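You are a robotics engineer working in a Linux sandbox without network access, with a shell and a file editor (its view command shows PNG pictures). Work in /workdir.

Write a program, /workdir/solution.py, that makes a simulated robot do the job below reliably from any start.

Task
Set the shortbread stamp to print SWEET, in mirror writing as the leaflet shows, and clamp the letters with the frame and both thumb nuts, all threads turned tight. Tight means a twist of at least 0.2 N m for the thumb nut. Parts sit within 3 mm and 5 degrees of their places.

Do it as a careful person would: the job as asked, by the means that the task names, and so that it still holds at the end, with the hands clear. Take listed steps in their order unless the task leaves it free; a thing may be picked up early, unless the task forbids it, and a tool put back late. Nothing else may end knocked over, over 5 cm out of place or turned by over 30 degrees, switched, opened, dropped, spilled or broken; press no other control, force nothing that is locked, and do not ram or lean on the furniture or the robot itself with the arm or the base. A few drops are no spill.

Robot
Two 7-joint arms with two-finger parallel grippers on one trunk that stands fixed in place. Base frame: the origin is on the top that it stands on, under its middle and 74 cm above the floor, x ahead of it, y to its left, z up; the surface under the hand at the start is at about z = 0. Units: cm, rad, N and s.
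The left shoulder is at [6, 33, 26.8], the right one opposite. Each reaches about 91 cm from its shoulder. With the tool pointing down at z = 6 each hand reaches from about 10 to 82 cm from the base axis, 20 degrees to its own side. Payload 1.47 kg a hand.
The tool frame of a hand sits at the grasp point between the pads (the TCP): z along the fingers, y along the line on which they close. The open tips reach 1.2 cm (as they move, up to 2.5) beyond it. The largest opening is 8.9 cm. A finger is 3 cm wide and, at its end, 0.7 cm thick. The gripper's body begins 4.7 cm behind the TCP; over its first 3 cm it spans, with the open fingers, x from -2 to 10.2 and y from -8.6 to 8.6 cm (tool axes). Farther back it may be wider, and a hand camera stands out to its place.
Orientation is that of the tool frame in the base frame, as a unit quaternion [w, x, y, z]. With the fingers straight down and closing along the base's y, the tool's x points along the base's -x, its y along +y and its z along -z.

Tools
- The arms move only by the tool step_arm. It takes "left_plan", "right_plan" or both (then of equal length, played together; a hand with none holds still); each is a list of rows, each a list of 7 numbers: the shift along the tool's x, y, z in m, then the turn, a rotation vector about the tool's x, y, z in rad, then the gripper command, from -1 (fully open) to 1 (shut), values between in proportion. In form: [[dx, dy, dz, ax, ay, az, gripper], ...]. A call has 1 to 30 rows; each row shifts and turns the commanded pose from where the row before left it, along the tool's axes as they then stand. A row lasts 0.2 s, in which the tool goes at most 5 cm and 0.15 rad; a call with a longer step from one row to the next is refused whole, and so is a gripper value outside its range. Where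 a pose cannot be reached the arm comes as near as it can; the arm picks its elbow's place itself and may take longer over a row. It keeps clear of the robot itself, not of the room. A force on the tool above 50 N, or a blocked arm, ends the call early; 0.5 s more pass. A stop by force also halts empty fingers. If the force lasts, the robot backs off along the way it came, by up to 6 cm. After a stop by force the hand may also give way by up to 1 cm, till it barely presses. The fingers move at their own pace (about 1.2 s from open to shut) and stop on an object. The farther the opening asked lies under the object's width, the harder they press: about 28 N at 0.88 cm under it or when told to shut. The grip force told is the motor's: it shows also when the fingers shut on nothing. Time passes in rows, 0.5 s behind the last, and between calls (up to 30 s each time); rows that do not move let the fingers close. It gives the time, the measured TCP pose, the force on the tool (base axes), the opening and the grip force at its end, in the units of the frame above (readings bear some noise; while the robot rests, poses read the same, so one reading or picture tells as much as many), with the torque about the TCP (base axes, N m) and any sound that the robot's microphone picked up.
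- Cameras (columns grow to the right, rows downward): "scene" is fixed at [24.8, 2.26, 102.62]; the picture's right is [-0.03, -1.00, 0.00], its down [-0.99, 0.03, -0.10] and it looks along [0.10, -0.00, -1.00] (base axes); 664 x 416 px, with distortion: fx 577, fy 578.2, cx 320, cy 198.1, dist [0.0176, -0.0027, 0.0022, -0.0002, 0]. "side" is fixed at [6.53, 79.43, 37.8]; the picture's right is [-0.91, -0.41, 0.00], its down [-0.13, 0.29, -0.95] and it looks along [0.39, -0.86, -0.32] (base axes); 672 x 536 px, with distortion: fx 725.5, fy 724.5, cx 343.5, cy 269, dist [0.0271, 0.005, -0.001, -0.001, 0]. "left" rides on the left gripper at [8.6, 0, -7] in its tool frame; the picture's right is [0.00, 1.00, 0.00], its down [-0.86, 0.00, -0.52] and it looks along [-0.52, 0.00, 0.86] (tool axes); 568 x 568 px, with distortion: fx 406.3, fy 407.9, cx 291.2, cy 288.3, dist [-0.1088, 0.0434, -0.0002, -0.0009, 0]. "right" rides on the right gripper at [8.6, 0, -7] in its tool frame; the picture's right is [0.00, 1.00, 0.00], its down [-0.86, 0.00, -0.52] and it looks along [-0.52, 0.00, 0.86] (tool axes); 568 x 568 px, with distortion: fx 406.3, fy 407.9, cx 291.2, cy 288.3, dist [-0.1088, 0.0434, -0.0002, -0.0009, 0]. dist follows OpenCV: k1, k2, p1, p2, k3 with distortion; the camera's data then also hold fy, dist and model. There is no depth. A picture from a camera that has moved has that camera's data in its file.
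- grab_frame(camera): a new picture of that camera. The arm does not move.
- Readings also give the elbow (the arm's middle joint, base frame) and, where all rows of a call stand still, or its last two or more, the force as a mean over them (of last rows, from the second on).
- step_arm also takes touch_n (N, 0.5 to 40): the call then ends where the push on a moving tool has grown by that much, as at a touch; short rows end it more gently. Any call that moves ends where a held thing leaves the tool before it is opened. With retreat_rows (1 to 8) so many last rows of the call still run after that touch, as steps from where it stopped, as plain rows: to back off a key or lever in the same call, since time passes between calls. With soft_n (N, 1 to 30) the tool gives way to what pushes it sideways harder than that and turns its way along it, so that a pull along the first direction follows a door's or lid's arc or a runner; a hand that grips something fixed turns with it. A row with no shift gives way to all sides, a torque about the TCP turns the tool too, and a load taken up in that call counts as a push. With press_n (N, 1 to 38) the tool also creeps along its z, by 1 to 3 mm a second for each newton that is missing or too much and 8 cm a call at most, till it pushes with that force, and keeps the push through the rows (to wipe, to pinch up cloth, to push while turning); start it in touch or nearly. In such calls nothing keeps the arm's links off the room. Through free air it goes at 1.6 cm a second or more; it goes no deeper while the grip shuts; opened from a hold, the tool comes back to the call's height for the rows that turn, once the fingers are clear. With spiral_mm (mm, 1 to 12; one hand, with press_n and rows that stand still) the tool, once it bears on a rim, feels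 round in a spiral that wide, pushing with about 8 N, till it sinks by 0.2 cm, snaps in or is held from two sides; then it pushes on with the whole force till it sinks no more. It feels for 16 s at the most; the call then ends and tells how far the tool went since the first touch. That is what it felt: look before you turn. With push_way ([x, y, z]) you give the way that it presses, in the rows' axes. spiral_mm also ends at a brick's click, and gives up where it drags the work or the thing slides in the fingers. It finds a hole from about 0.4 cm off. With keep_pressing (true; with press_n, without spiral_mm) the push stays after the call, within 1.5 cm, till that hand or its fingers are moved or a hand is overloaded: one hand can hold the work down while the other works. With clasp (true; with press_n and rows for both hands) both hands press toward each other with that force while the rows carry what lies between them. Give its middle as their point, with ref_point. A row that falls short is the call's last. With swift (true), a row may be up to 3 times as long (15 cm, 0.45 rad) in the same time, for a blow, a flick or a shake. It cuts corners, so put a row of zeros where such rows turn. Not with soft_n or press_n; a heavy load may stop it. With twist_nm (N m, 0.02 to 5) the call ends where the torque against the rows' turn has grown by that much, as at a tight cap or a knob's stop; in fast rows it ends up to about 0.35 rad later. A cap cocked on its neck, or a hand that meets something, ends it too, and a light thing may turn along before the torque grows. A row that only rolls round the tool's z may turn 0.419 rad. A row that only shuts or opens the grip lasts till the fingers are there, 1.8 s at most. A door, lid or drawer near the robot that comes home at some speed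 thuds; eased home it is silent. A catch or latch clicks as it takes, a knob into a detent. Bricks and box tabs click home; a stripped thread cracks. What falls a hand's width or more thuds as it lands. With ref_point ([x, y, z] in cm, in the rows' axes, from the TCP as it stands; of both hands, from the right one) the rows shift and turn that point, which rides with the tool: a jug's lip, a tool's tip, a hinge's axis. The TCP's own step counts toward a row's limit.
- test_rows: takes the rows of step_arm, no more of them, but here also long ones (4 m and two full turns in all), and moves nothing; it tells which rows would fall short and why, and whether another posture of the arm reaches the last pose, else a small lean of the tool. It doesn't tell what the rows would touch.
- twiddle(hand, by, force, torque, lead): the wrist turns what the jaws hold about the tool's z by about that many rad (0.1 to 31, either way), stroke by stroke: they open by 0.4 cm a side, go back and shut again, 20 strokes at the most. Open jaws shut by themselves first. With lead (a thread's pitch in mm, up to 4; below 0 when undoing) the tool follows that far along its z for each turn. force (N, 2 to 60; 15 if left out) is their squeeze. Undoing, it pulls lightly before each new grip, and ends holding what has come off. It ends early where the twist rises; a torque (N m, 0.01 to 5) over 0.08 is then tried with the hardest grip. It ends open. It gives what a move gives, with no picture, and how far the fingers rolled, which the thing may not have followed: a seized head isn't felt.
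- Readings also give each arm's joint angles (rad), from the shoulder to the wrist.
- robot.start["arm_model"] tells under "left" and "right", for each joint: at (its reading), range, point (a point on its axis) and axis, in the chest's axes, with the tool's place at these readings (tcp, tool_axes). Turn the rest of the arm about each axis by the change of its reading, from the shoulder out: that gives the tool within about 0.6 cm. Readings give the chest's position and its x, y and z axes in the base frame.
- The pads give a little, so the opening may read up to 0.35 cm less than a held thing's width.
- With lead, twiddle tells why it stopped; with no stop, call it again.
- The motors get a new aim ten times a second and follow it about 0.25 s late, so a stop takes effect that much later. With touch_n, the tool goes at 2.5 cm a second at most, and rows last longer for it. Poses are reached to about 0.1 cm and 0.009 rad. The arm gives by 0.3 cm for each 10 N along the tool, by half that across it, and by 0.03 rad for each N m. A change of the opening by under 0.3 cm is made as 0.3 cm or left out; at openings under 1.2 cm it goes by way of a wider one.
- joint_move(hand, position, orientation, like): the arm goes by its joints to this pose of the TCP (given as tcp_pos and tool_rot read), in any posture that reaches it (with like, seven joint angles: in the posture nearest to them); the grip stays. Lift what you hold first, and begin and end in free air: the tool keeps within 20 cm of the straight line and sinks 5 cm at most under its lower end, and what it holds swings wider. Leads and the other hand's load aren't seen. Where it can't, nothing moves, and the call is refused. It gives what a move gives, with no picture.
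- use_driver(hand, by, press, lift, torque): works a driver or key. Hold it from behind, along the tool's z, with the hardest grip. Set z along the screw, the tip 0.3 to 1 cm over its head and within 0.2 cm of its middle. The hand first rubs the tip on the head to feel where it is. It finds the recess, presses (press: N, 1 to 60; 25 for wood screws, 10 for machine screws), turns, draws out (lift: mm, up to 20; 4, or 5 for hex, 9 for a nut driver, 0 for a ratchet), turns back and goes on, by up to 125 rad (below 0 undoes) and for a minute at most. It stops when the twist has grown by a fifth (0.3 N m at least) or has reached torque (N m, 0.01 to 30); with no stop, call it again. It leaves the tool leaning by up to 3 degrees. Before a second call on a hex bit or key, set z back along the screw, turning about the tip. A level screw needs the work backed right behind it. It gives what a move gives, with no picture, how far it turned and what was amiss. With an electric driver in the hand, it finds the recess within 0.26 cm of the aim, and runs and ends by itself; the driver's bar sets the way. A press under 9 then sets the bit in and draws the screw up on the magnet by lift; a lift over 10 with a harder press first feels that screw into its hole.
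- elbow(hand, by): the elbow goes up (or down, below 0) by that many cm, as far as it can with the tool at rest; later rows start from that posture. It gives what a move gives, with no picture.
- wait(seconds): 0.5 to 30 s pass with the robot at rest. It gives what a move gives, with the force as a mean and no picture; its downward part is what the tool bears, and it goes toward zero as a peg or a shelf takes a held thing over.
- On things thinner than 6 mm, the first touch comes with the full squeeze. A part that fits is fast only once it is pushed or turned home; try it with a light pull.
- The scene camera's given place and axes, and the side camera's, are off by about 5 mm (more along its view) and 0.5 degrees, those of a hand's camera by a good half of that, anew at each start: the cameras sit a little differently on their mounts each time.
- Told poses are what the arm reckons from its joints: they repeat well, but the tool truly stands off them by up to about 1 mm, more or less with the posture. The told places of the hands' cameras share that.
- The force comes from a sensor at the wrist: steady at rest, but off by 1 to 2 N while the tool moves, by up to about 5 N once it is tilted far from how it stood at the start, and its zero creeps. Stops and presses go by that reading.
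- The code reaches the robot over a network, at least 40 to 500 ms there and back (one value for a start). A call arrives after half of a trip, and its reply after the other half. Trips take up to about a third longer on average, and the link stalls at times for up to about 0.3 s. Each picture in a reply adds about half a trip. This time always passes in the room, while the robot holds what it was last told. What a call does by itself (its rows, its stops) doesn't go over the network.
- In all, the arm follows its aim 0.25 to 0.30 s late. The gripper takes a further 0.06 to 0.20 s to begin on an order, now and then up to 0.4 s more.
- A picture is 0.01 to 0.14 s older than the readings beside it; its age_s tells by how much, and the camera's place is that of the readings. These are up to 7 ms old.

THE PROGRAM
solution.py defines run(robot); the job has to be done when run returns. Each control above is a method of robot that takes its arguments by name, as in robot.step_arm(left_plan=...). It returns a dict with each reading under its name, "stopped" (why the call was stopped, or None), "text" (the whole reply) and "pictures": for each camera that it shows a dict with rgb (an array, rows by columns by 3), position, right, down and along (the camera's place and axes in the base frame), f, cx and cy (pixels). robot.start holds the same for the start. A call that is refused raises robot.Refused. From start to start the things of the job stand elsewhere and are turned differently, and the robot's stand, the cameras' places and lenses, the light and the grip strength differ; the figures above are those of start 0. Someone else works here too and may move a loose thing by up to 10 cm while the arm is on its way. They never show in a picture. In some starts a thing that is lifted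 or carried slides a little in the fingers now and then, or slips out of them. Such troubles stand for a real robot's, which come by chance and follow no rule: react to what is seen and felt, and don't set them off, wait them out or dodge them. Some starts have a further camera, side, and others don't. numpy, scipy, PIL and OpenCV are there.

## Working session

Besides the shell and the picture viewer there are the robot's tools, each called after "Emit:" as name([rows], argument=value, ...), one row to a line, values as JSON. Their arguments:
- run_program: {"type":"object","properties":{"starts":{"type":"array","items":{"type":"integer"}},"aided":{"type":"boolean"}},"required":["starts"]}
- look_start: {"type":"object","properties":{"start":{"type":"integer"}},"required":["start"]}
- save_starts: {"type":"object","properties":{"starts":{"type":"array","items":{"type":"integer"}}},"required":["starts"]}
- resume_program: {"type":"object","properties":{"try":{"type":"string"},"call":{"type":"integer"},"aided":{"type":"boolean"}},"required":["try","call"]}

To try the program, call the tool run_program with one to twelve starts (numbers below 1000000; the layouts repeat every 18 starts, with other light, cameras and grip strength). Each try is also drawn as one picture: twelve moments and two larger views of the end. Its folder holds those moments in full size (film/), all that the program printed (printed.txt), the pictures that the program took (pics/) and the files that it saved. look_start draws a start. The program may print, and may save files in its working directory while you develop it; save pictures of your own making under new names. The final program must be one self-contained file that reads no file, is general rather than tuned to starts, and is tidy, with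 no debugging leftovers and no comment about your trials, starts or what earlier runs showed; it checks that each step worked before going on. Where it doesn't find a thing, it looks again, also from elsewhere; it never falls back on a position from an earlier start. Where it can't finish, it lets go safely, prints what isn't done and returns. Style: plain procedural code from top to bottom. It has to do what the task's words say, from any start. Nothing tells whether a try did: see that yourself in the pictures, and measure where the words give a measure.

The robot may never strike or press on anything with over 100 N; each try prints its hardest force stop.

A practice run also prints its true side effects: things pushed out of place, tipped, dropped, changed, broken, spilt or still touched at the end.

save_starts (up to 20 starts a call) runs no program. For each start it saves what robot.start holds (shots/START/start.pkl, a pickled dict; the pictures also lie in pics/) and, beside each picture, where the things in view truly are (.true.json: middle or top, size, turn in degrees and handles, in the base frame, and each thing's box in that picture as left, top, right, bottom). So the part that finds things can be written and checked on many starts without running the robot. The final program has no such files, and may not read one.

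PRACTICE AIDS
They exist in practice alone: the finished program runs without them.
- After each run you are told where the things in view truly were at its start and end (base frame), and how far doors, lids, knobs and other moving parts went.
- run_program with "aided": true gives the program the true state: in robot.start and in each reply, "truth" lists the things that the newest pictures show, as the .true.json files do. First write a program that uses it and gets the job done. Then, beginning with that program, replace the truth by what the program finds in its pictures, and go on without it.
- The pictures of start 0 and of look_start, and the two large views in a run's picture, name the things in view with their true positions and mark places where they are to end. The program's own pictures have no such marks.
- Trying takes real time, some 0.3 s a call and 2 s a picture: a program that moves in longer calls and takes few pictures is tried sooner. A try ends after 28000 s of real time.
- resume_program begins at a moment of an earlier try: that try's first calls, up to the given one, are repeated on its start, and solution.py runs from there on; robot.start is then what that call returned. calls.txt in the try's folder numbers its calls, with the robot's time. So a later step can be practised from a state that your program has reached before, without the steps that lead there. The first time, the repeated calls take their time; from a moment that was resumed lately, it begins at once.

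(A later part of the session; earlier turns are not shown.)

```bash
cd /workdir && ls && wc -l src/*.py dev/*.py && cat src/p1_shapes.py src/p2_vision.py
```

```text
dev
pics
runs
shots
solution.py
src
start0
   262 src/p1_shapes.py
   340 src/p2_vision.py
   300 src/p3_motion.py
   342 src/p4_finding.py
   269 src/p5_handling.py
   312 src/p6_job.py
    40 dev/base0.py
    17 dev/cam.py
    29 dev/col.py
    10 dev/d5.py
     4 dev/d7.py
    62 dev/dbg.py
    49 dev/fing.py
    57 dev/fit0.py
    33 dev/kin0.py
    13 dev/lay.py
    19 dev/lib.py
    14 dev/mont.py
    17 dev/t1.py
    39 dev/t2.py
    22 dev/t3.py
    33 dev/t4.py
    31 dev/t5.py
    25 dev/t6.py
    21 dev/t7.py
    14 dev/t8.py
    14 dev/tdim.py
     7 dev/vw.py
    66 dev/x1.py
    24 dev/x2.py
  2485 total
"""Set a shortbread stamp to print SWEET and clamp the letters.

Every part is found by fitting its known shape to the hand cameras' pictures.
The block is laid flat on a free spot, the tiles go into its pockets in the
leaflet's order, the frame goes over them and both thumb nuts are turned tight
while the other hand holds the block.

Lengths are in cm, angles in rad. A pose is a 4 x 4 matrix. A box is the 4 x 4
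matrix that maps the cube [-1, 1]^3 onto it. A thing is a dict with its kind
and its pose; a view is a picture with the pose of its camera.
"""
import itertools

import cv2
import numpy as np
from scipy.spatial.transform import Rotation

HANDS = ("left", "right")
OTHER = {"left": "right", "right": "left"}
WORD = "SWEET"

# All that is known about the robot and the things; filled in by run().
NOW = {}


class Setback(Exception):
    """A step did not work out and has to be begun again."""


# ------------------------------------------------------------------ geometry

CUBE = np.array([(*corner, 1.0) for corner in itertools.product((-1, 1), repeat=3)]).T
FINGERS_DOWN = np.diag([-1.0, 1.0, -1.0, 1.0])


def shift(x=0.0, y=0.0, z=0.0):
    pose = np.eye(4)
    pose[:3, 3] = x, y, z
    return pose


def turn(x=0.0, y=0.0, z=0.0):
    """The pose that turns by the rotation vector (x, y, z)."""
    pose = np.eye(4)
    pose[:3, :3] = cv2.Rodrigues(np.array([x, y, z], float))[0]
    return pose


def nudge(step):
    """The pose of six numbers: a shift and a rotation vector."""
    pose = turn(*step[3:])
    pose[:3, 3] = step[:3]
    return pose


def inverse(pose):
    return np.linalg.inv(pose)


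def offset(first, second):
    """The six numbers that lead from one pose to another, in the first one's axes."""
    between = inverse(first) @ second
    return np.r_[between[:3, 3], Rotation.from_matrix(between[:3, :3]).as_rotvec()]


def carry(pose, points):
    return np.asarray(points, float) @ pose[:3, :3].T + pose[:3, 3]


def length(vectors):
    return np.linalg.norm(vectors, axis=-1)


def heading(pose):
    return np.arctan2(pose[1, 0], pose[0, 0])


def lean(pose):
    """The angle between a pose's z axis and the vertical."""
    return np.arccos(np.clip(pose[2, 2], -1, 1))


def wrap(angle):
    return (angle + np.pi) % (2 * np.pi) - np.pi


def angles(count):
    return np.arange(count) * 2 * np.pi / count


def box(x, y, z):
    """The box that spans these three ranges; a single number stands for plus and minus it."""
    spans = np.array([(-span, span) if np.isscalar(span) else span for span in (x, y, z)], float)
    result = np.diag([*np.abs(spans[:, 1] - spans[:, 0]) / 2, 1.0])
    result[:3, 3] = spans.mean(axis=1)
    return result


def corners(boxes):
    return (boxes @ CUBE)[:, :3].transpose(0, 2, 1)


def in_box_units(boxes, points):
    back = inverse(boxes)
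    return points @ back[:, :3, :3].transpose(0, 2, 1) + back[:, None, :3, 3]


def hidden(boxes, eye, points):
    """For each point, whether a box stands between it and the eye."""
    start = in_box_units(boxes, points)
    way = in_box_units(boxes, eye[None]) - start + 1e-9
    low, high = (-1 - start) / way, (1 - start) / way
    enter = np.maximum(np.minimum(low, high).max(axis=2), 0)
    leave = np.minimum(np.maximum(low, high).min(axis=2), 1)
    return ((leave - enter) * length(points - eye) > 0.02).any(axis=0)


def distances(boxes, points):
    """The distance of each point from the nearest box; below zero inside one."""
    half = np.linalg.norm(boxes[:, :3, :3], axis=1)[:, None]
    beyond = (np.abs(in_box_units(boxes, points)) - 1) * half
    return (length(np.maximum(beyond, 0)) + np.minimum(beyond.max(axis=2), 0)).min(axis=0)


# -------------------------------------------------------------------- shapes
# A tile's and a nut's origin is its middle; that of the block, the frame and
# the board is the middle of the top face. A letter stands upright along y.

BOARD_TOP = 0.8
BLOCK_HEIGHT = 2.4
POCKET_PITCH = 1.95
POCKET_DEPTH = 0.8
STUD_X = 7.8
STUD_HEIGHT = 1.5
THREAD_MM = 1.0
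FRAME_HEIGHT = 0.5
NUT_RADIUS = 1.2
NUT_HALF = 0.55
TILE_HALF = 1.4
FOOT_TOP = -0.6
BODY_TOP = 1.08

STROKES = {
    "S": [[(-0.5, 0.35), (-0.2, 0.6), (0.2, 0.6), (0.5, 0.33), (0.3, 0.08),
           (-0.3, -0.08), (-0.5, -0.33), (-0.2, -0.6), (0.2, -0.6), (0.5, -0.35)]],
    "W": [[(-0.5, 0.6), (-0.27, -0.6), (0, 0.25), (0.27, -0.6), (0.5, 0.6)]],
    "E": [[(-0.42, 0.6), (0.42, 0.6), (0.42, -0.6), (-0.42, -0.6)], [(0.42, 0), (-0.25, 0)]],
    "T": [[(-0.5, 0.6), (0.5, 0.6)], [(0, 0.6), (0, -0.6)]],
    "A": [[(-0.5, -0.6), (0, 0.6), (0.5, -0.6)], [(-0.3, -0.2), (0.3, -0.2)]],
    "L": [[(0.4, 0.6), (0.4, -0.6), (-0.45, -0.6)]],
}
COLOUR = {"S": "red", "W": "blue", "E": "yellow", "T": "green",
          "A": "orange", "L": "purple", "nut": "yellow"}


def tile_boxes(letter):
    """A tile's foot, its body and the strokes of its mirrored letter, less their round edges."""
    boxes = [box(0.76, 1.16, (-1.36, FOOT_TOP)), box(0.76, 0.85, (FOOT_TOP, BODY_TOP))]
    for stroke in STROKES[letter]:
        for (x0, y0), (x1, y1) in zip(stroke, stroke[1:]):
            place = shift((x0 + x1) / 2, (y0 + y1) / 2) @ turn(z=np.arctan2(y1 - y0, x1 - x0))
            half = np.hypot(x1 - x0, y1 - y0) / 2 + 0.04
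            boxes.append(place @ box(half, 0.1, (BODY_TOP, 1.33)))
    return np.array(boxes)


BOXES = {letter: tile_boxes(letter) for letter in STROKES}
BOXES["nut"] = np.array([turn(z=angle) @ box(1.14, 0.47, NUT_HALF) for angle in angles(8)[:4]])
BOXES["block"] = np.array([box(9.5, 2.5, (-BLOCK_HEIGHT, 0))]
                          + [shift(x) @ box(0.3, 0.3, (0, STUD_HEIGHT)) for x in (-STUD_X, STUD_X)])
BOXES["frame"] = np.array([box(9.5, 2.2, (-FRAME_HEIGHT, 0))])
BOXES["board"] = np.array([box(33, 8, (-BOARD_TOP, 0))]
                          + [shift(x, 4.25) @ box(0.4, 3.2, (0, 1.2)) for x in (15.8, 27.2)])
# The leaflet leans back from the board's far edge on a stand, in front of a wall.
LEAFLET = np.array([shift(0, 8, -BOARD_TOP) @ turn(x=0.947) @ box(21, (0, 32.8), (-9, 0))])
WALL = np.array([box(200, (29, 60), 100)])


def finger_reach(gap):
    """How far the finger tips stand beyond the TCP; they swing on 5.5 cm links."""
    return np.sqrt(5.5 ** 2 - (gap / 2 - 0.894) ** 2) - 2.97


def finger_boxes(gap):
    """Tip plate, rib and link of both fingers, in the tool frame."""
    tip, inner = finger_reach(gap), gap / 2
    one = [box(1.6, (inner, inner + 0.7), (tip - 4.1, tip)),
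           box(0.9, (inner + 0.7, inner + 1.4), (tip - 4.1, tip - 1.05)),
           box(1.5, (inner + 0.1, inner + 1.9), (tip - 7.5, tip - 4.1)),
           box(1.5, (inner + 1.9, inner + 5.2), (tip - 8.5, tip - 5.3))]
    return np.array(one + [np.diag([1.0, -1, 1, 1]) @ part for part in one])


def line(start, end, count, bright=(0, 0, 0)):
    """Samples of an edge: each row holds a point, the edge's way and its brighter side."""
    start, end = np.array(start, float), np.array(end, float)
    way = (end - start) / length(end - start)
    return np.array([[*(start + share * (end - start)), *way, *bright]
                     for share in (np.arange(count) + 1) / (count + 1)])


def rim(x, y, z, spacing, at=0.0, bright_outside=0):
    """Samples of a level rectangle with half sides x and y, centred on (at, 0)."""
    sides = []
    for sign in (-1, 1):
        bright = sign * bright_outside
        sides.append(line((at - x, sign * y, z), (at + x, sign * y, z),
                          int(2 * x / spacing), (0, bright, 0)))
        sides.append(line((at + sign * x, -y, z), (at + sign * x, y, z),
                          int(2 * y / spacing), (bright, 0, 0)))
    return np.vstack(sides)


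def ring(radius, z, count, at=0.0, bright_outside=0):
    """Samples of a level circle centred on (at, 0)."""
    return np.array([[at + radius * c, radius * s, z, -s, c, 0,
                      bright_outside * c, bright_outside * s, 0]
                     for c, s in zip(np.cos(angles(count)), np.sin(angles(count)))])


def moved_edges(pose, edges):
    return np.hstack([carry(pose, edges[:, :3]),
                      edges[:, 3:6] @ pose[:3, :3].T, edges[:, 6:] @ pose[:3, :3].T])


def tile_edges():
    edges = [rim(0.78, 1.18, -1.38, 0.12), rim(0.78, 0.88, BODY_TOP, 0.12)]
    for x, y in itertools.product((-0.78, 0.78), (-1, 1)):
        edges.append(line((x, 1.18 * y, -1.38), (x, 1.18 * y, FOOT_TOP), 4))
        edges.append(line((x, 0.88 * y, FOOT_TOP), (x, 0.88 * y, BODY_TOP), 10))
        edges.append(line((x, 1.18 * y, FOOT_TOP), (0, 1.18 * y, FOOT_TOP), 5))
    return np.vstack(edges)


def finger_edges(gap):
    """The straight parts of the fingers' outline as the hand's own camera sees them."""
    tip, edges = finger_reach(gap), []
    for side in (-1, 1):
        pad, back, rib = (side * (gap / 2 + out) for out in (0.015, 0.71, 1.41))
        edges += [line((-1.5, pad, tip - 0.5), (-1.5, pad, tip - 3.5), 24, (0, -side, 0)),
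                  line((-1.2, pad, tip - 0.1), (1.2, pad, tip - 0.1), 20, (0, -side, 0)),
                  line((1.58, back, tip - 0.3), (1.58, back, tip - 1.5), 12, (0, side, 0)),
                  line((0.77, rib, tip - 1.4), (0.77, rib, tip - 2.9), 14, (0, side, 0)),
                  line((1.48, pad + side * 0.3, tip - 0.115),
                       (1.48, pad + side * 0.65, tip - 0.115), 8, (1, 0, 1))]
    return np.vstack(edges)


POCKET_X = [(2 - index) * POCKET_PITCH for index in range(len(WORD))]
EDGES = {letter: tile_edges() for letter in STROKES}
EDGES["nut"] = np.vstack([ring(NUT_RADIUS, NUT_HALF, 72), ring(0.31, NUT_HALF, 24, 0, 1)])
EDGES["block"] = np.vstack([rim(9.5, 2.5, 0, 0.3)]
                           + [rim(0.85, 1.25, 0, 0.2, x, 1) for x in POCKET_X])
EDGES["frame"] = np.vstack([rim(9.5, 2.2, 0, 0.3), rim(4.84, 0.985, 0, 0.2)]
                           + [ring(0.37, 0, 12, x) for x in (-STUD_X, STUD_X)])
EDGES["board"] = rim(33, 8, 0, 0.6)

# The leaflet's steps: each part with its seat in the block's frame. Seen from
# above, the word runs from right to left.
STEPS = ([(letter, shift(x, 0, TILE_HALF - POCKET_DEPTH)) for letter, x in zip(WORD, POCKET_X)]
         + [("frame", shift(z=FRAME_HEIGHT))]
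         + [("nut", shift(x, 0, FRAME_HEIGHT + NUT_HALF)) for x in (STUD_X, -STUD_X)])


# ------------------------------------------------------------------ pictures

# Typical (log red/green, log blue/green) of each colour, once the cast is taken out.
CHROMA = {
    "teal": [(-0.38, -0.04)],
    "wood": [(0.25, -0.37), (0.3, -0.45)],
    "grey": [(0.04, -0.04), (0.0, -0.19)],
    "red": [(0.85, -0.12), (1.05, -0.3), (0.7, -0.2)],
    "blue": [(-0.5, 0.4), (-0.2, 0.32), (-0.05, 0.19)],
    "yellow": [(0.26, -0.9), (0.33, -1.25), (0.13, -0.66)],
    "green": [(-0.58, -0.52), (-0.35, -0.68), (-0.19, -0.56), (-0.38, -0.38)],
    "orange": [(0.56, -0.58), (0.68, -0.78)],
    "purple": [(0.35, 0.55), (0.2, 0.42)],
}


def chroma_of(rgb):
    logs = np.log(cv2.GaussianBlur(rgb.astype(np.float32), (0, 0), 0.7) + 6)
    return logs[..., ::2] - logs[..., 1:2]


def colour_cast(picture):
    """How a camera shifts the colours, judged by the wooden top."""
    away = chroma_of(picture["rgb"])[::3, ::3].reshape(-1, 2) - CHROMA["wood"][0]
    cast = np.zeros(2)
    for radius in (0.2, 0.12, 0.08):
        near = length(away - cast) < radius
        if near.sum() > 300:
            cast = np.median(away[near], axis=0)
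    return cast


def told_pose(picture):
    pose = shift(*picture["position"])
    axes = np.array([picture["right"], picture["down"], picture["along"]]).T
    pose[:3, :3] = Rotation.from_matrix(axes).as_matrix()
    return pose


def make_view(picture, pose, cast):
    """A picture with its camera's pose and, per colour, how much each pixel is of it."""
    chroma = chroma_of(picture["rgb"]) - np.float32(cast)
    away = {name: np.min([length(chroma - np.float32(one)) for one in typical], axis=0)
            for name, typical in CHROMA.items()}
    nearest, second = np.sort(list(away.values()), axis=0)[:2]
    masks = {name: np.clip(0.5 + (np.where(own > nearest, nearest, second) - own) / 0.25, 0, 1)
             for name, own in away.items()}
    return {"pose": pose, "back": inverse(pose), "masks": masks,
            "rgb": cv2.GaussianBlur(picture["rgb"].astype(np.float32), (0, 0), 0.6),
            "focal": np.array([picture["f"], picture.get("fy", picture["f"])]),
            "centre": np.array([picture["cx"], picture["cy"]]),
            "dist": np.array(picture.get("dist", np.zeros(5)), float),
            "size": np.array(nearest.shape[::-1]), "free": np.ones_like(nearest)}


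def project(view, points):
    """Pixels of points; those behind or far beside the camera land far outside."""
    local = carry(view["back"], points)
    plane = np.clip(local[..., :2] / np.maximum(local[..., 2:], 0.5), -8, 8)
    x, y = plane[..., 0], plane[..., 1]
    k1, k2, p1, p2, k3 = view["dist"]
    r2 = np.minimum(x * x + y * y, 1.5)
    radial = 1 + r2 * (k1 + r2 * (k2 + r2 * k3))
    bent = np.stack([x * radial + 2 * p1 * x * y + p2 * (r2 + 2 * x * x),
                     y * radial + p1 * (r2 + 2 * y * y) + 2 * p2 * x * y], axis=-1)
    return bent * view["focal"] + view["centre"]


def at_height(view, pixel, z):
    """The point at height z that is seen at this pixel."""
    (fx, fy), (cx, cy) = view["focal"], view["centre"]
    lens = np.array([[fx, 0, cx], [0, fy, cy], [0, 0, 1]])
    x, y = cv2.undistortPoints(np.array([[pixel]], float), lens, view["dist"]).ravel()
    eye, way = view["pose"][:3, 3], view["pose"][:3, :3] @ (x, y, 1)
    return eye + way * (z - eye[2]) / min(way[2], -0.05)


def read(image, pixels, how=cv2.INTER_LINEAR):
    """An image's values at a list or a grid of pixels; zero outside it."""
    grid = np.float32(pixels if pixels.ndim == 3 else pixels[None])
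    values = cv2.remap(image, grid, None, how)
    return values if pixels.ndim == 3 else values[0]


def paint(canvas, solids, value):
    """Fill the convex outline of each group of pixels."""
    for pixels in np.int32(np.round(np.asarray(solids) * 16)):
        cv2.fillConvexPoly(canvas, cv2.convexHull(pixels), value, cv2.LINE_8, 4)


def covered(view, boxes, grow):
    """The mask of these boxes in a view, grown by so many pixels."""
    canvas = np.zeros(view["free"].shape, np.uint8)
    paint(canvas, project(view, corners(boxes)), 1)
    return np.float32(cv2.dilate(canvas, np.ones((2 * grow + 1, 2 * grow + 1), np.uint8)))


# ----------------------------------------------------- fitting shapes by edges

def find_edges(view, edges, pose, blockers, reach):
    """Look for each visible edge sample within reach pixels to either side.

    Gives how far off each is found, whether it is found at all, and how its
    pixel moves with the six numbers of a nudge of the pose.
    """
    points = carry(pose, edges[:, :3])
    pixels = project(view, points)
    seen = (read(view["free"], pixels) > 0.99) & ((pixels > 5) & (pixels < view["size"] - 6)).all(1)
    if len(blockers):
        seen &= ~hidden(blockers, view["pose"][:3, 3], points)
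    if not seen.any():
        return np.zeros(0), np.zeros(0, bool), np.zeros((0, 6))
    edges, points, pixels = edges[seen], points[seen], pixels[seen]
    slope = (project(view, points[:, None] + 0.01 * pose[:3, :3].T) - pixels[:, None]) / 0.01
    along = np.einsum("na,nap->np", edges[:, 3:6], slope)
    along /= length(along)[:, None] + 1e-9
    across = along[:, ::-1] * (-1, 1)
    pull = np.einsum("nap,np->na", slope, across)

    steps = np.arange(-reach - 1, reach + 1.1, 0.5)
    path = pixels[:, None] + steps[:, None] * across[:, None]
    profile = sum(read(view["rgb"], np.clip(path + side * along[:, None], 2, view["size"] - 3),
                       cv2.INTER_CUBIC) for side in (-1, 0, 1)) / 3
    change = profile[:, 2:] - profile[:, :-2]
    brighter = np.sign((pull * edges[:, 6:]).sum(axis=1))[:, None]
    strength = length(change)
    before, here, after = strength[:, :-2], strength[:, 1:-1], strength[:, 2:]
    peak = (here >= before) & (here >= after) & (change[:, 1:-1].sum(axis=2) * brighter >= 0)
    merit = peak * np.minimum(here, 25) * np.exp(-0.5 * (steps[2:-2] / reach) ** 2)
    best = np.arange(len(merit)), merit.argmax(axis=1)
    fine = (before - after)[best] / (2 * (before - 2 * here + after)[best] - 1e-6)
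    miss = steps[2:-2][best[1]] + 0.5 * np.clip(fine, -1, 1)
    found = peak[best] & (here[best] > 3.5)
    return miss, found, np.hstack([pull, np.cross(edges[:, :3], pull)])


def fit_edges(views, edges, own_boxes, pose, slack, reaches, blockers=()):
    """Move a pose until its edges lie on those in the pictures.

    slack tells how far it may be off in each of its six numbers. Gives the pose,
    the share of the visible edge samples that fit, and how many those are.
    """
    start = pose
    for reach in reaches:
        solids = np.array([*(pose @ part for part in own_boxes), *blockers])
        results = [find_edges(view, edges, pose, solids, reach) for view in views]
        miss, found, jacobian = (np.concatenate(part) for part in zip(*results))
        prior = np.diag((reach / 2 / np.array(slack)) ** 2)
        step, gone = np.zeros(6), offset(start, pose)
        for width in (1.0, 0.6, 0.4, 0.25, 0.25):
            weight = found / (1 + ((miss - jacobian @ step) / (width * reach)) ** 2) ** 2
            step = np.linalg.solve(jacobian.T * weight @ jacobian + prior,
                                   jacobian.T @ (weight * miss) - prior @ gone)
        pose = pose @ nudge(step)
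    good = int((found & (np.abs(miss - jacobian @ step) < 0.9)).sum())
    return pose, good / max(len(miss), 1), good


def calibrate(picture, told, gap):
    """The true pose of a hand's camera in the tool frame, from where it sees the fingers."""
    view = make_view(picture, np.eye(4), (0, 0))
    edges = moved_edges(inverse(told), finger_edges(gap))
    slack = (0.5, 0.5, 0.5, 0.005, 0.005, 0.005)
    fits = [fit_edges([view], edges, (), shift(x, y), slack, (16, 8, 4, 2, 2))
            for x, y in itertools.product((-0.35, 0, 0.35), repeat=2)]
    pose, share, _ = max(fits, key=lambda fit: fit[1])
    return told @ inverse(pose), share


# -------------------------------------------- fitting tiles and nuts by colour

NUT_RINGS = np.array([ring(radius, z, 16)[:, :3] for radius, z in
                      ((NUT_RADIUS, NUT_HALF), (0.31, NUT_HALF), (NUT_RADIUS + 0.02, -NUT_HALF))])
# The ways in which a tile can rest on a level top: upright, on its four sides, on its letter.
RESTS = [np.eye(4), turn(y=np.pi / 2), turn(y=-np.pi / 2),
         turn(x=1.75), turn(x=-1.75), turn(x=np.pi)]
ANY_WAY = np.eye(6)
ON_THE_LEVEL = ANY_WAY[[0, 1, 5]]
LAYERS = (255 * np.eye(4)).tolist()


def over(plate, point, margin=0.0):
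    """Whether a point lies within the outline of the block or the frame."""
    return (np.abs(carry(inverse(plate["pose"]), point)[:2]) < np.add((9.5, 2.5), margin)).all()


def cut_out(view, colour, point, others):
    """The part of a view around a point: its tones, its mask of a colour, and which pixels count.

    Pixels that the fingers or other things may cover do not.
    """
    scale = view["focal"][0] / max(carry(view["back"], point)[2], 5.0)
    pitch = max(1.0, scale / 16)
    side = int(5.6 * scale / pitch)
    origin = project(view, point) - pitch * side / 2
    grid = origin + pitch * np.stack(np.meshgrid(np.arange(side), np.arange(side)), axis=-1)
    mask = read(view["masks"][colour], grid)
    tones = np.log(read(view["rgb"], grid).mean(axis=2) + 10)
    patch = {"view": view, "origin": origin, "pitch": pitch, "mask": mask, "tones": tones,
             "counts": read(view["free"], grid), "sunk to": -np.inf}
    for other in others:
        if other["kind"] in COLOUR:
            if length(other["pose"][:3, 3] - point) > 8:
                continue
            cover = draw(patch, other["kind"], other["pose"]).sum(axis=2).clip(0, 1)
        elif over(other, point):
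            if other["kind"] == "block" or "seat" in other:
                patch["sunk to"] = max(patch["sunk to"], other["pose"][2, 3])
            continue
        else:
            cover = read(covered(view, other["pose"] @ BOXES[other["kind"]], 0), grid)
        cover = cv2.dilate(cover, np.ones((3, 3)))
        patch["counts"] *= 1 - (cover if COLOUR.get(other["kind"]) == colour else cover * (1 - mask))
    return patch


def draw(patch, kind, pose):
    """A thing as a patch would show it, in four layers.

    Three hold its coloured faces, by their direction. The last holds what may be
    of any colour: a tile's letter, or a nut's shiny side.
    """
    view, side = patch["view"], len(patch["mask"])
    canvas = np.zeros((4 * side, 4 * side, 4), np.uint8)
    eye = carry(inverse(pose), view["pose"][:3, 3])
    if kind == "nut":
        points = carry(pose, NUT_RINGS * (1, 1, np.sign(eye[2])))
    else:
        points = corners(pose @ BOXES[kind])
    points[..., 2] = np.maximum(points[..., 2], patch["sunk to"])
    solids = (project(view, points) - patch["origin"]) / patch["pitch"] * 4 + 1.5
    if kind == "nut":
        shapes = [(np.vstack(solids[::2]), 3), (solids[0], 2), (solids[1], 0)]
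    else:
        shapes = [(solid[CUBE[axis] * (eye[axis] + 1e-9) > 0], axis)
                  for solid in solids[:2] for axis in np.argsort(np.abs(eye))]
        shapes += [(stroke, 3) for stroke in solids[2:]]
        if eye[2] < 0:
            shapes = shapes[6:] + shapes[3:6] + shapes[:3]
    for pixels, layer in shapes:
        paint(canvas, [pixels], LAYERS[layer])
    return np.float32(cv2.resize(canvas, (side, side), interpolation=cv2.INTER_AREA)) / 255


def compare(patch, kind, pose):
    """Per pixel: how the drawn outline misses the colour, and how the tones vary within a face."""
    layers = cv2.GaussianBlur(draw(patch, kind, pose), (0, 0), 0.8)
    whole = layers.sum(axis=2)
    near = cv2.dilate(whole, np.ones((7, 7))) * patch["counts"]
    outline = (whole - layers[..., 3] - patch["mask"] * (1 - layers[..., 3])) * near
    # Blur lets a colour's mask grow or shrink a little all round.
    border = 4 * whole * (1 - whole) * near
    outline -= border * np.clip((border * outline).sum() / ((border ** 2).sum() + 1), -0.4, 0.3)
    inside = patch["counts"] * np.clip(5 * whole - 4, 0, 1)
    faces, tones = (layers * inside[..., None]).reshape(-1, 4), (patch["tones"] * inside).ravel()
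    even = faces @ np.linalg.solve(faces.T @ faces + 0.01 * np.eye(4), faces.T @ tones)
    shading = 1.5 * (even - tones).reshape(inside.shape)
    return np.dstack([outline, shading]), (whole * patch["counts"]).sum()


def differences(patches, kind, pose, blur):
    return np.concatenate([cv2.GaussianBlur(compare(patch, kind, pose)[0], (0, 0), blur).ravel()
                           for patch in patches])


def misfit(patches, kind, pose):
    """How badly a thing at this pose explains the patches: 0 is perfect, 1 not at all."""
    errors, areas = zip(*(compare(patch, kind, pose) for patch in patches))
    return (1 + sum((error ** 2).sum() for error in errors)) / (1 + sum(areas))


def fit_colour(patches, kind, pose, ways, blurs=(1.5, 1.5, 1.0, 1.0, 0.5)):
    """Move a pose until the drawn thing matches the patches.

    ways lists the shifts and turns that are allowed, each as six numbers in base axes.
    """
    for blur in blurs:
        probes = 0.04 * np.hstack([ways[:, :3] @ pose[:3, :3], ways[:, 3:] @ pose[:3, :3]])
        error = differences(patches, kind, pose, blur)
        jacobian = np.array([differences(patches, kind, pose @ nudge(probe), blur)
                             - differences(patches, kind, pose @ nudge(-probe), blur)
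                             for probe in probes]).T / 2
        step = np.linalg.solve(jacobian.T @ jacobian + 0.03 * np.eye(len(ways)), -jacobian.T @ error)
        pose = pose @ nudge(step @ probes)
    return pose


def underside(kind, pose):
    """The height of a thing's lowest point."""
    return corners(pose @ BOXES[kind])[..., 2].min()


def guesses(patch, kind, point, floors):
    """Poses in which the thing may rest near a point, each slid onto the patch's colour."""
    if kind == "nut":
        tilts = (np.pi / 2, 0.4) if len(floors) > 1 else (np.pi / 2,)
        attitudes = [np.eye(4)] + [turn(z=angle) @ turn(x=tilt) for angle in angles(8) for tilt in tilts]
    else:
        attitudes = [turn(z=angle) @ rest for rest in RESTS for angle in angles(20)]
    view, margin = patch["view"], len(patch["mask"]) // 5
    seen = np.pad((2 * patch["mask"] - 1) * patch["counts"], margin)
    poses = []
    for attitude in attitudes:
        height = -underside(kind, attitude)
        pose = shift(*at_height(view, project(view, point), floors[0] + height)) @ attitude
        match = cv2.matchTemplate(seen, draw(patch, kind, pose)[..., :3].sum(axis=2), cv2.TM_CCORR)
        slide = np.array(cv2.minMaxLoc(cv2.GaussianBlur(match, (0, 0), 1.5))[3]) - margin
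        pixel = project(view, point) + slide * patch["pitch"]
        poses += [shift(*at_height(view, pixel, floor + height)) @ attitude for floor in floors]
    return poses


def identify(views, colour, point, floors, others):
    """The tile or nut of this colour near a point, resting about at one of these heights."""
    patches = [cut_out(view, colour, point, others) for view in views]
    ways = ANY_WAY if len(views) > 1 else ON_THE_LEVEL
    fits = []
    for kind in (kind for kind in COLOUR if COLOUR[kind] == colour):
        starts = []
        for pose in sorted(guesses(patches[0], kind, point, floors),
                           key=lambda pose: misfit(patches, kind, pose)):
            if all(length(offset(pose, other)[3:]) > 0.35 for other in starts):
                starts.append(pose)
            if len(starts) == (3 if kind == "nut" else 8):
                break
        for pose in starts:
            pose = fit_colour(patches, kind, pose, ways)
            if kind == "nut":
                twins = [pose if pose[2, 2] > 0 else pose @ turn(x=np.pi)]
            else:
                twins = [pose, pose @ turn(z=np.pi)]
            fits += [{"kind": kind, "pose": twin, "misfit": misfit(patches, kind, twin)}
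                     for twin in twins]
    fits.sort(key=lambda fit: fit["misfit"])
    for fit in fits[:3]:
        fit["pose"] = fit_colour(patches, fit["kind"], fit["pose"], ways, (1.0, 0.5, 0.5))
        fit["misfit"] = misfit(patches, fit["kind"], fit["pose"])
    return min(fits[:3], key=lambda fit: fit["misfit"])
```

```bash
cd /workdir && cat src/p3_motion.py
```

```text
# ------------------------------------------------------- reach and clearance

# The hand behind its fingers as balls (x, y, z, radius) in the tool frame.
HAND_BALLS = np.array([(0, -3, -7.3, 3.0), (0, 3, -7.3, 3.0), (0, -2, -11, 3.8), (0, 2, -11, 3.8),
                       (0, 0, -15, 4.7), (0, 0, -19, 5.5), (0, 0, -25, 5.5), (9.4, 0, -8.4, 2.4),
                       (6, 0, -11, 1.2), (-4.4, -1.2, -10.2, 2.5), (-4.4, 1.2, -10.2, 2.5)])
CUBE_EDGES = np.array([[*np.roll((share, a, b), roll), 1.0] for share in np.linspace(-1, 1, 9)
                       for a in (-1, 1) for b in (-1, 1) for roll in range(3)]).T
TABLE = np.array([box(300, 300, (-50, 0))])
TRUNK_FRONT = 8.0


def hand_down(x, y, z, yaw, pitch=0.0):
    """A tool pose with the fingers down; at yaw 0 the camera is on the robot's side.

    A positive pitch swings the fingers toward the camera's side.
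    """
    return shift(x, y, z) @ turn(z=yaw) @ FINGERS_DOWN @ turn(y=pitch)


def arm_chain(hand, joints):
    """The tool's pose and each joint's point and axis at these joint angles."""
    model, chain = NOW["arms"][hand], NOW["chest"]
    points, axes = [], []
    for point, axis, angle in zip(model["point"], model["axis"], joints - np.array(model["at"])):
        points.append(carry(chain, point))
        axes.append(chain[:3, :3] @ axis)
        link = turn(*np.multiply(axis, angle))
        link[:3, 3] = point - link[:3, :3] @ point
        chain = chain @ link
    tool = shift(*model["tcp"])
    tool[:3, :3] = np.transpose(model["tool_axes"])
    return chain @ tool, np.array(points), np.array(axes)


def shoulder(hand):
    return carry(NOW["chest"], NOW["arms"][hand]["point"][0])


def posture(hand, goal):
    """Joint angles, elbow up, that put the tool at a pose; None if it is out of easy reach."""
    limits = np.array(NOW["arms"][hand]["range"]) + (0.08, -0.08)
    out = goal[:3, 3] - shoulder(hand)
    joints = np.array([np.arctan2(out[1], out[0]) * NOW["arms"][hand]["axis"][0][2],
                       0, 0, 2.2, 0, 0.94, 0])
    tool, _, axes = arm_chain(hand, joints)
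    joints[6] = wrap(heading(goal) - heading(tool)) * np.sign(axes[6, 2])
    for _ in range(25):
        tool, points, axes = arm_chain(hand, joints)
        error = np.r_[(goal - tool)[:3, 3] / 30, tool[:3, :3] @ offset(tool, goal)[3:]]
        if length(error) < 1e-3:
            return joints if joints[3] > 0.7 and joints[5] > 0.25 else None
        jacobian = np.vstack([np.cross(axes, tool[:3, 3] - points).T / 30, axes.T])
        jacobian[:, 2] = 0
        step = jacobian.T @ np.linalg.solve(jacobian @ jacobian.T + 1e-4 * np.eye(6), error)
        joints += step / max(1, np.abs(step).max() / 0.4)
        joints = np.r_[np.clip(joints, *limits.T)[:6], wrap(joints[6])]
    return None


def solid_boxes(thing):
    """A thing's boxes in the base frame, with a tile's letter as one box."""
    boxes = BOXES[thing["kind"]]
    if thing["kind"] in STROKES:
        boxes = np.array([*boxes[:2], box(0.6, 0.7, (BODY_TOP, TILE_HALF))])
    return thing["pose"] @ boxes


def edge_points(boxes):
    return (boxes @ CUBE_EDGES)[:, :3].transpose(0, 2, 1).reshape(-1, 3)


def space_between(boxes, things):
    """The least distance between some boxes and any of these things, up to 6 cm."""
    points = edge_points(boxes)
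    least = 6.0
    for thing in things:
        others = solid_boxes(thing)
        near = distances(others, points).min()
        if near < 6:
            least = min(least, near, distances(boxes, edge_points(others)).min())
    return least


def furniture():
    """The boxes of what stands high behind the board."""
    return NOW["board"] @ np.vstack([LEAFLET, WALL])


def ground():
    return np.vstack([TABLE, NOW["board"] @ BOXES["board"]])


def arm_space(hand, joints):
    """How far the arm and the hand's body stay from everything, less what is wanted."""
    tool, points, _ = arm_chain(hand, joints)
    forearm = np.linspace(points[5], points[3], 6)
    centres = np.vstack([carry(tool, HAND_BALLS[:, :3]), forearm])
    radii = np.r_[HAND_BALLS[:, 3], np.full(len(forearm), 6.5)]
    low = np.vstack([ground()] + [solid_boxes(thing) for thing in NOW["things"]])
    return min((distances(low, centres) - radii).min() - 0.7,
               (distances(furniture(), centres) - radii).min() - 1.0,
               (centres[:, 0] - radii)[:len(HAND_BALLS)].min() - TRUNK_FRONT)


def finger_space(tool, gap, but=()):
    """How far the fingers stay from all things but some; the ground may come very near."""
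    boxes = tool @ finger_boxes(gap)
    points = edge_points(boxes)
    beside = np.vstack([points + (0.2 * np.cos(a), 0.2 * np.sin(a), 0) for a in angles(4)])
    if distances(ground(), beside[beside[:, 2] < points[:, 2].min() + 2.5]).min() < 0.1:
        return -1.0
    return min(space_between(boxes, all_but(*but)), distances(furniture(), points).min() - 0.5)


def feasible(hand, tool):
    joints = posture(hand, tool)
    return joints is not None and arm_space(hand, joints) > 0


def all_but(*some):
    return [thing for thing in NOW["things"] if not any(thing is one for one in some)]


def name_of(kind):
    return f"{kind} tile" if kind in STROKES else kind


def things_of(kind):
    return [thing for thing in NOW["things"] if thing["kind"] == kind]


# -------------------------------------------------------------------- moving

WIDEST = 8.88
BODY_ROWS = 25  # the gripper's body may show in so many rows at the foot of a picture


def reading(hand, name):
    return np.array(NOW["reply"][f"{hand}_{name}"])


def tool_pose(hand):
    w, x, y, z = reading(hand, "tool_rot")
    pose = shift(*reading(hand, "tcp_pos"))
    pose[:3, :3] = Rotation.from_quat((x, y, z, w)).as_matrix()
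    return pose


def settle():
    NOW["reply"] = NOW["robot"].wait(seconds=0.5)


def check_load(hand):
    """Raise a setback if what the hand held has left its fingers."""
    held = NOW["held"][hand]
    if held and ("left the tool" in NOW["reply"]["text"]
                 or reading(hand, "finger_gap") < held["width"] - 0.6):
        NOW["held"][hand] = None
        NOW["aim"][hand] = tool_pose(hand)
        raise Setback(f"the {name_of(held['kind'])} slipped out of the fingers")


def play(hand, steps, **options):
    """Run rows, each given as the six numbers of a nudge. Tells whether they ran to their end."""
    order = 1 - 2 * NOW["gap"][hand] / WIDEST
    rows = [[*np.multiply(step, (0.01, 0.01, 0.01, 1, 1, 1)).tolist(), float(order)] for step in steps]
    NOW["reply"] = NOW["robot"].step_arm(**{f"{hand}_plan": rows}, **options)
    NOW["aim"][hand] = tool_pose(hand)
    check_load(hand)
    return not NOW["reply"]["stopped"] and "out of reach" not in NOW["reply"]["text"]


def glide(hand, goal, stride=1.5, **options):
    """Move the tool straight to a pose, stride cm a row. Tells whether it got there."""
    start = NOW["aim"][hand]
    way = offset(start, goal)
    count = int(max(1, np.ceil(length(way[:3]) / stride), np.ceil(length(way[3:]) / 0.12)))
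    path = [start @ nudge(way * index / count) for index in range(count + 1)]
    steps = [offset(here, there) for here, there in zip(path, path[1:])]
    for first in range(0, count, 30):
        if not play(hand, steps[first:first + 30], **options):
            return False
    NOW["aim"][hand] = goal
    return True


def grip(hand, gap):
    """Open or shut the fingers; gives the opening that they came to."""
    if gap != NOW["gap"][hand]:
        NOW["gap"][hand] = gap
        glide(hand, NOW["aim"][hand])
    return float(reading(hand, "finger_gap"))


def upward(tool):
    """The way out from between things: up, but in the plane of the fingers."""
    way = (0, 0, 1) - tool[2, 1] * tool[:3, 1]
    return way / length(way)


def raised(tool, by):
    return shift(*by * upward(tool)) @ tool


def load_boxes(hand, tool):
    """The boxes of the fingers and of what they hold, with the tool at a pose."""
    boxes = finger_boxes(max(NOW["gap"][hand], float(reading(hand, "finger_gap"))))
    held = NOW["held"][hand]
    return tool @ (boxes if held is None else np.vstack([boxes, solid_boxes(held)]))


def swing(hand, goal, joints):
    """Go to a pose by the joints. Tells whether the arm got there."""
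    x, y, z, w = Rotation.from_matrix(goal[:3, :3]).as_quat().tolist()
    like = np.clip(joints, *np.transpose(NOW["arms"][hand]["range"]))
    try:
        NOW["reply"] = NOW["robot"].joint_move(hand=hand, position=goal[:3, 3].tolist(),
                                               orientation=[w, x, y, z], like=like.tolist())
    except NOW["robot"].Refused:
        return False
    check_load(hand)
    miss = offset(goal, tool_pose(hand))
    there = length(miss[:3]) < 0.3 and length(miss[3:]) < 0.02
    NOW["aim"][hand] = goal if there else tool_pose(hand)
    return there


def swing_is_clear(hand, first, last):
    """Whether arm, fingers and load pass over everything between two postures."""
    low = np.vstack([ground()] + [solid_boxes(thing) for thing in NOW["things"]])
    for joints in np.linspace(first, last, 3 + int(np.abs(last - first).max() / 0.12)):
        points = edge_points(load_boxes(hand, arm_chain(hand, joints)[0]))
        if (arm_space(hand, joints) < 0 or distances(furniture(), points).min() < 1.0
                or distances(low, points).min() < 0.9 or points[:, 2].min() < 5.5):
            return False
    return True


def travel(hand, goal):
    """Bring the tool to a pose: up, across by the joints, and down."""
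    start = NOW["aim"][hand]
    way = offset(start, goal)
    if length((goal - start)[:2, 3]) > 2.5 or length(way[3:]) > 0.3:
        for level in (6.5, 8, 10, 13, 17, 22, 28):
            ends = [raised(end, max(0, level - corners(load_boxes(hand, end))[..., 2].min()))
                    for end in (start, goal)]
            first, last = (posture(hand, end) for end in ends)
            if last is None:
                continue
            if first is None:
                first = reading(hand, "joint angles")
            wrist = reading(hand, "joint angles")[6]
            first[6] = wrist + wrap(first[6] - wrist)
            if not swing_is_clear(hand, first, last):
                continue
            if ends[0][2, 3] > NOW["aim"][hand][2, 3] + 0.05:
                glide(hand, ends[0])
            if swing(hand, ends[1], last) or swing(hand, ends[1], last):
                break
        else:
            raise Setback(f"the {hand} hand finds no free way")
    if not np.allclose(NOW["aim"][hand], goal, atol=0.004) and not glide(hand, goal, touch_n=8):
        raise Setback(f"the {hand} hand was stopped on its way")


def park(hand):
    """Put a hand out of the other's way, beside its own shoulder."""
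    x, y, _ = shoulder(hand)
    travel(hand, hand_down(x + 20, y + 19 * np.sign(y), 28, 1.2 * np.sign(y), 0.3))


def refine_mount(hand, picture):
    """Learn from a picture of the open fingers how the camera sits, unless that is well known."""
    if NOW["mount fit"][hand] < 0.93 and NOW["gap"][hand] == WIDEST:
        mount, share = calibrate(picture, NOW["told mount"][hand], float(reading(hand, "finger_gap")))
        if share > NOW["mount fit"][hand]:
            NOW["mount"][hand], NOW["mount fit"][hand] = mount, share


def hand_view(hand, picture):
    """The view of a hand's picture; the picture's axes tell the tool's turn most finely."""
    tool = told_pose(picture) @ inverse(NOW["told mount"][hand])
    tool[:3, 3] = reading(hand, "tcp_pos")
    view = make_view(picture, tool @ NOW["mount"][hand], NOW["cast"][hand])
    view["tool"] = tool
    view["free"] = 1 - covered(view, tool @ finger_boxes(float(reading(hand, "finger_gap"))), 2)
    view["free"][-BODY_ROWS:] = 0
    return view


def look(hand):
    """A view from a hand's camera, taken at rest."""
    settle()
    check_load(hand)
    picture = NOW["robot"].grab_frame(camera=hand)["pictures"][hand]
    refine_mount(hand, picture)
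    return hand_view(hand, picture)
```

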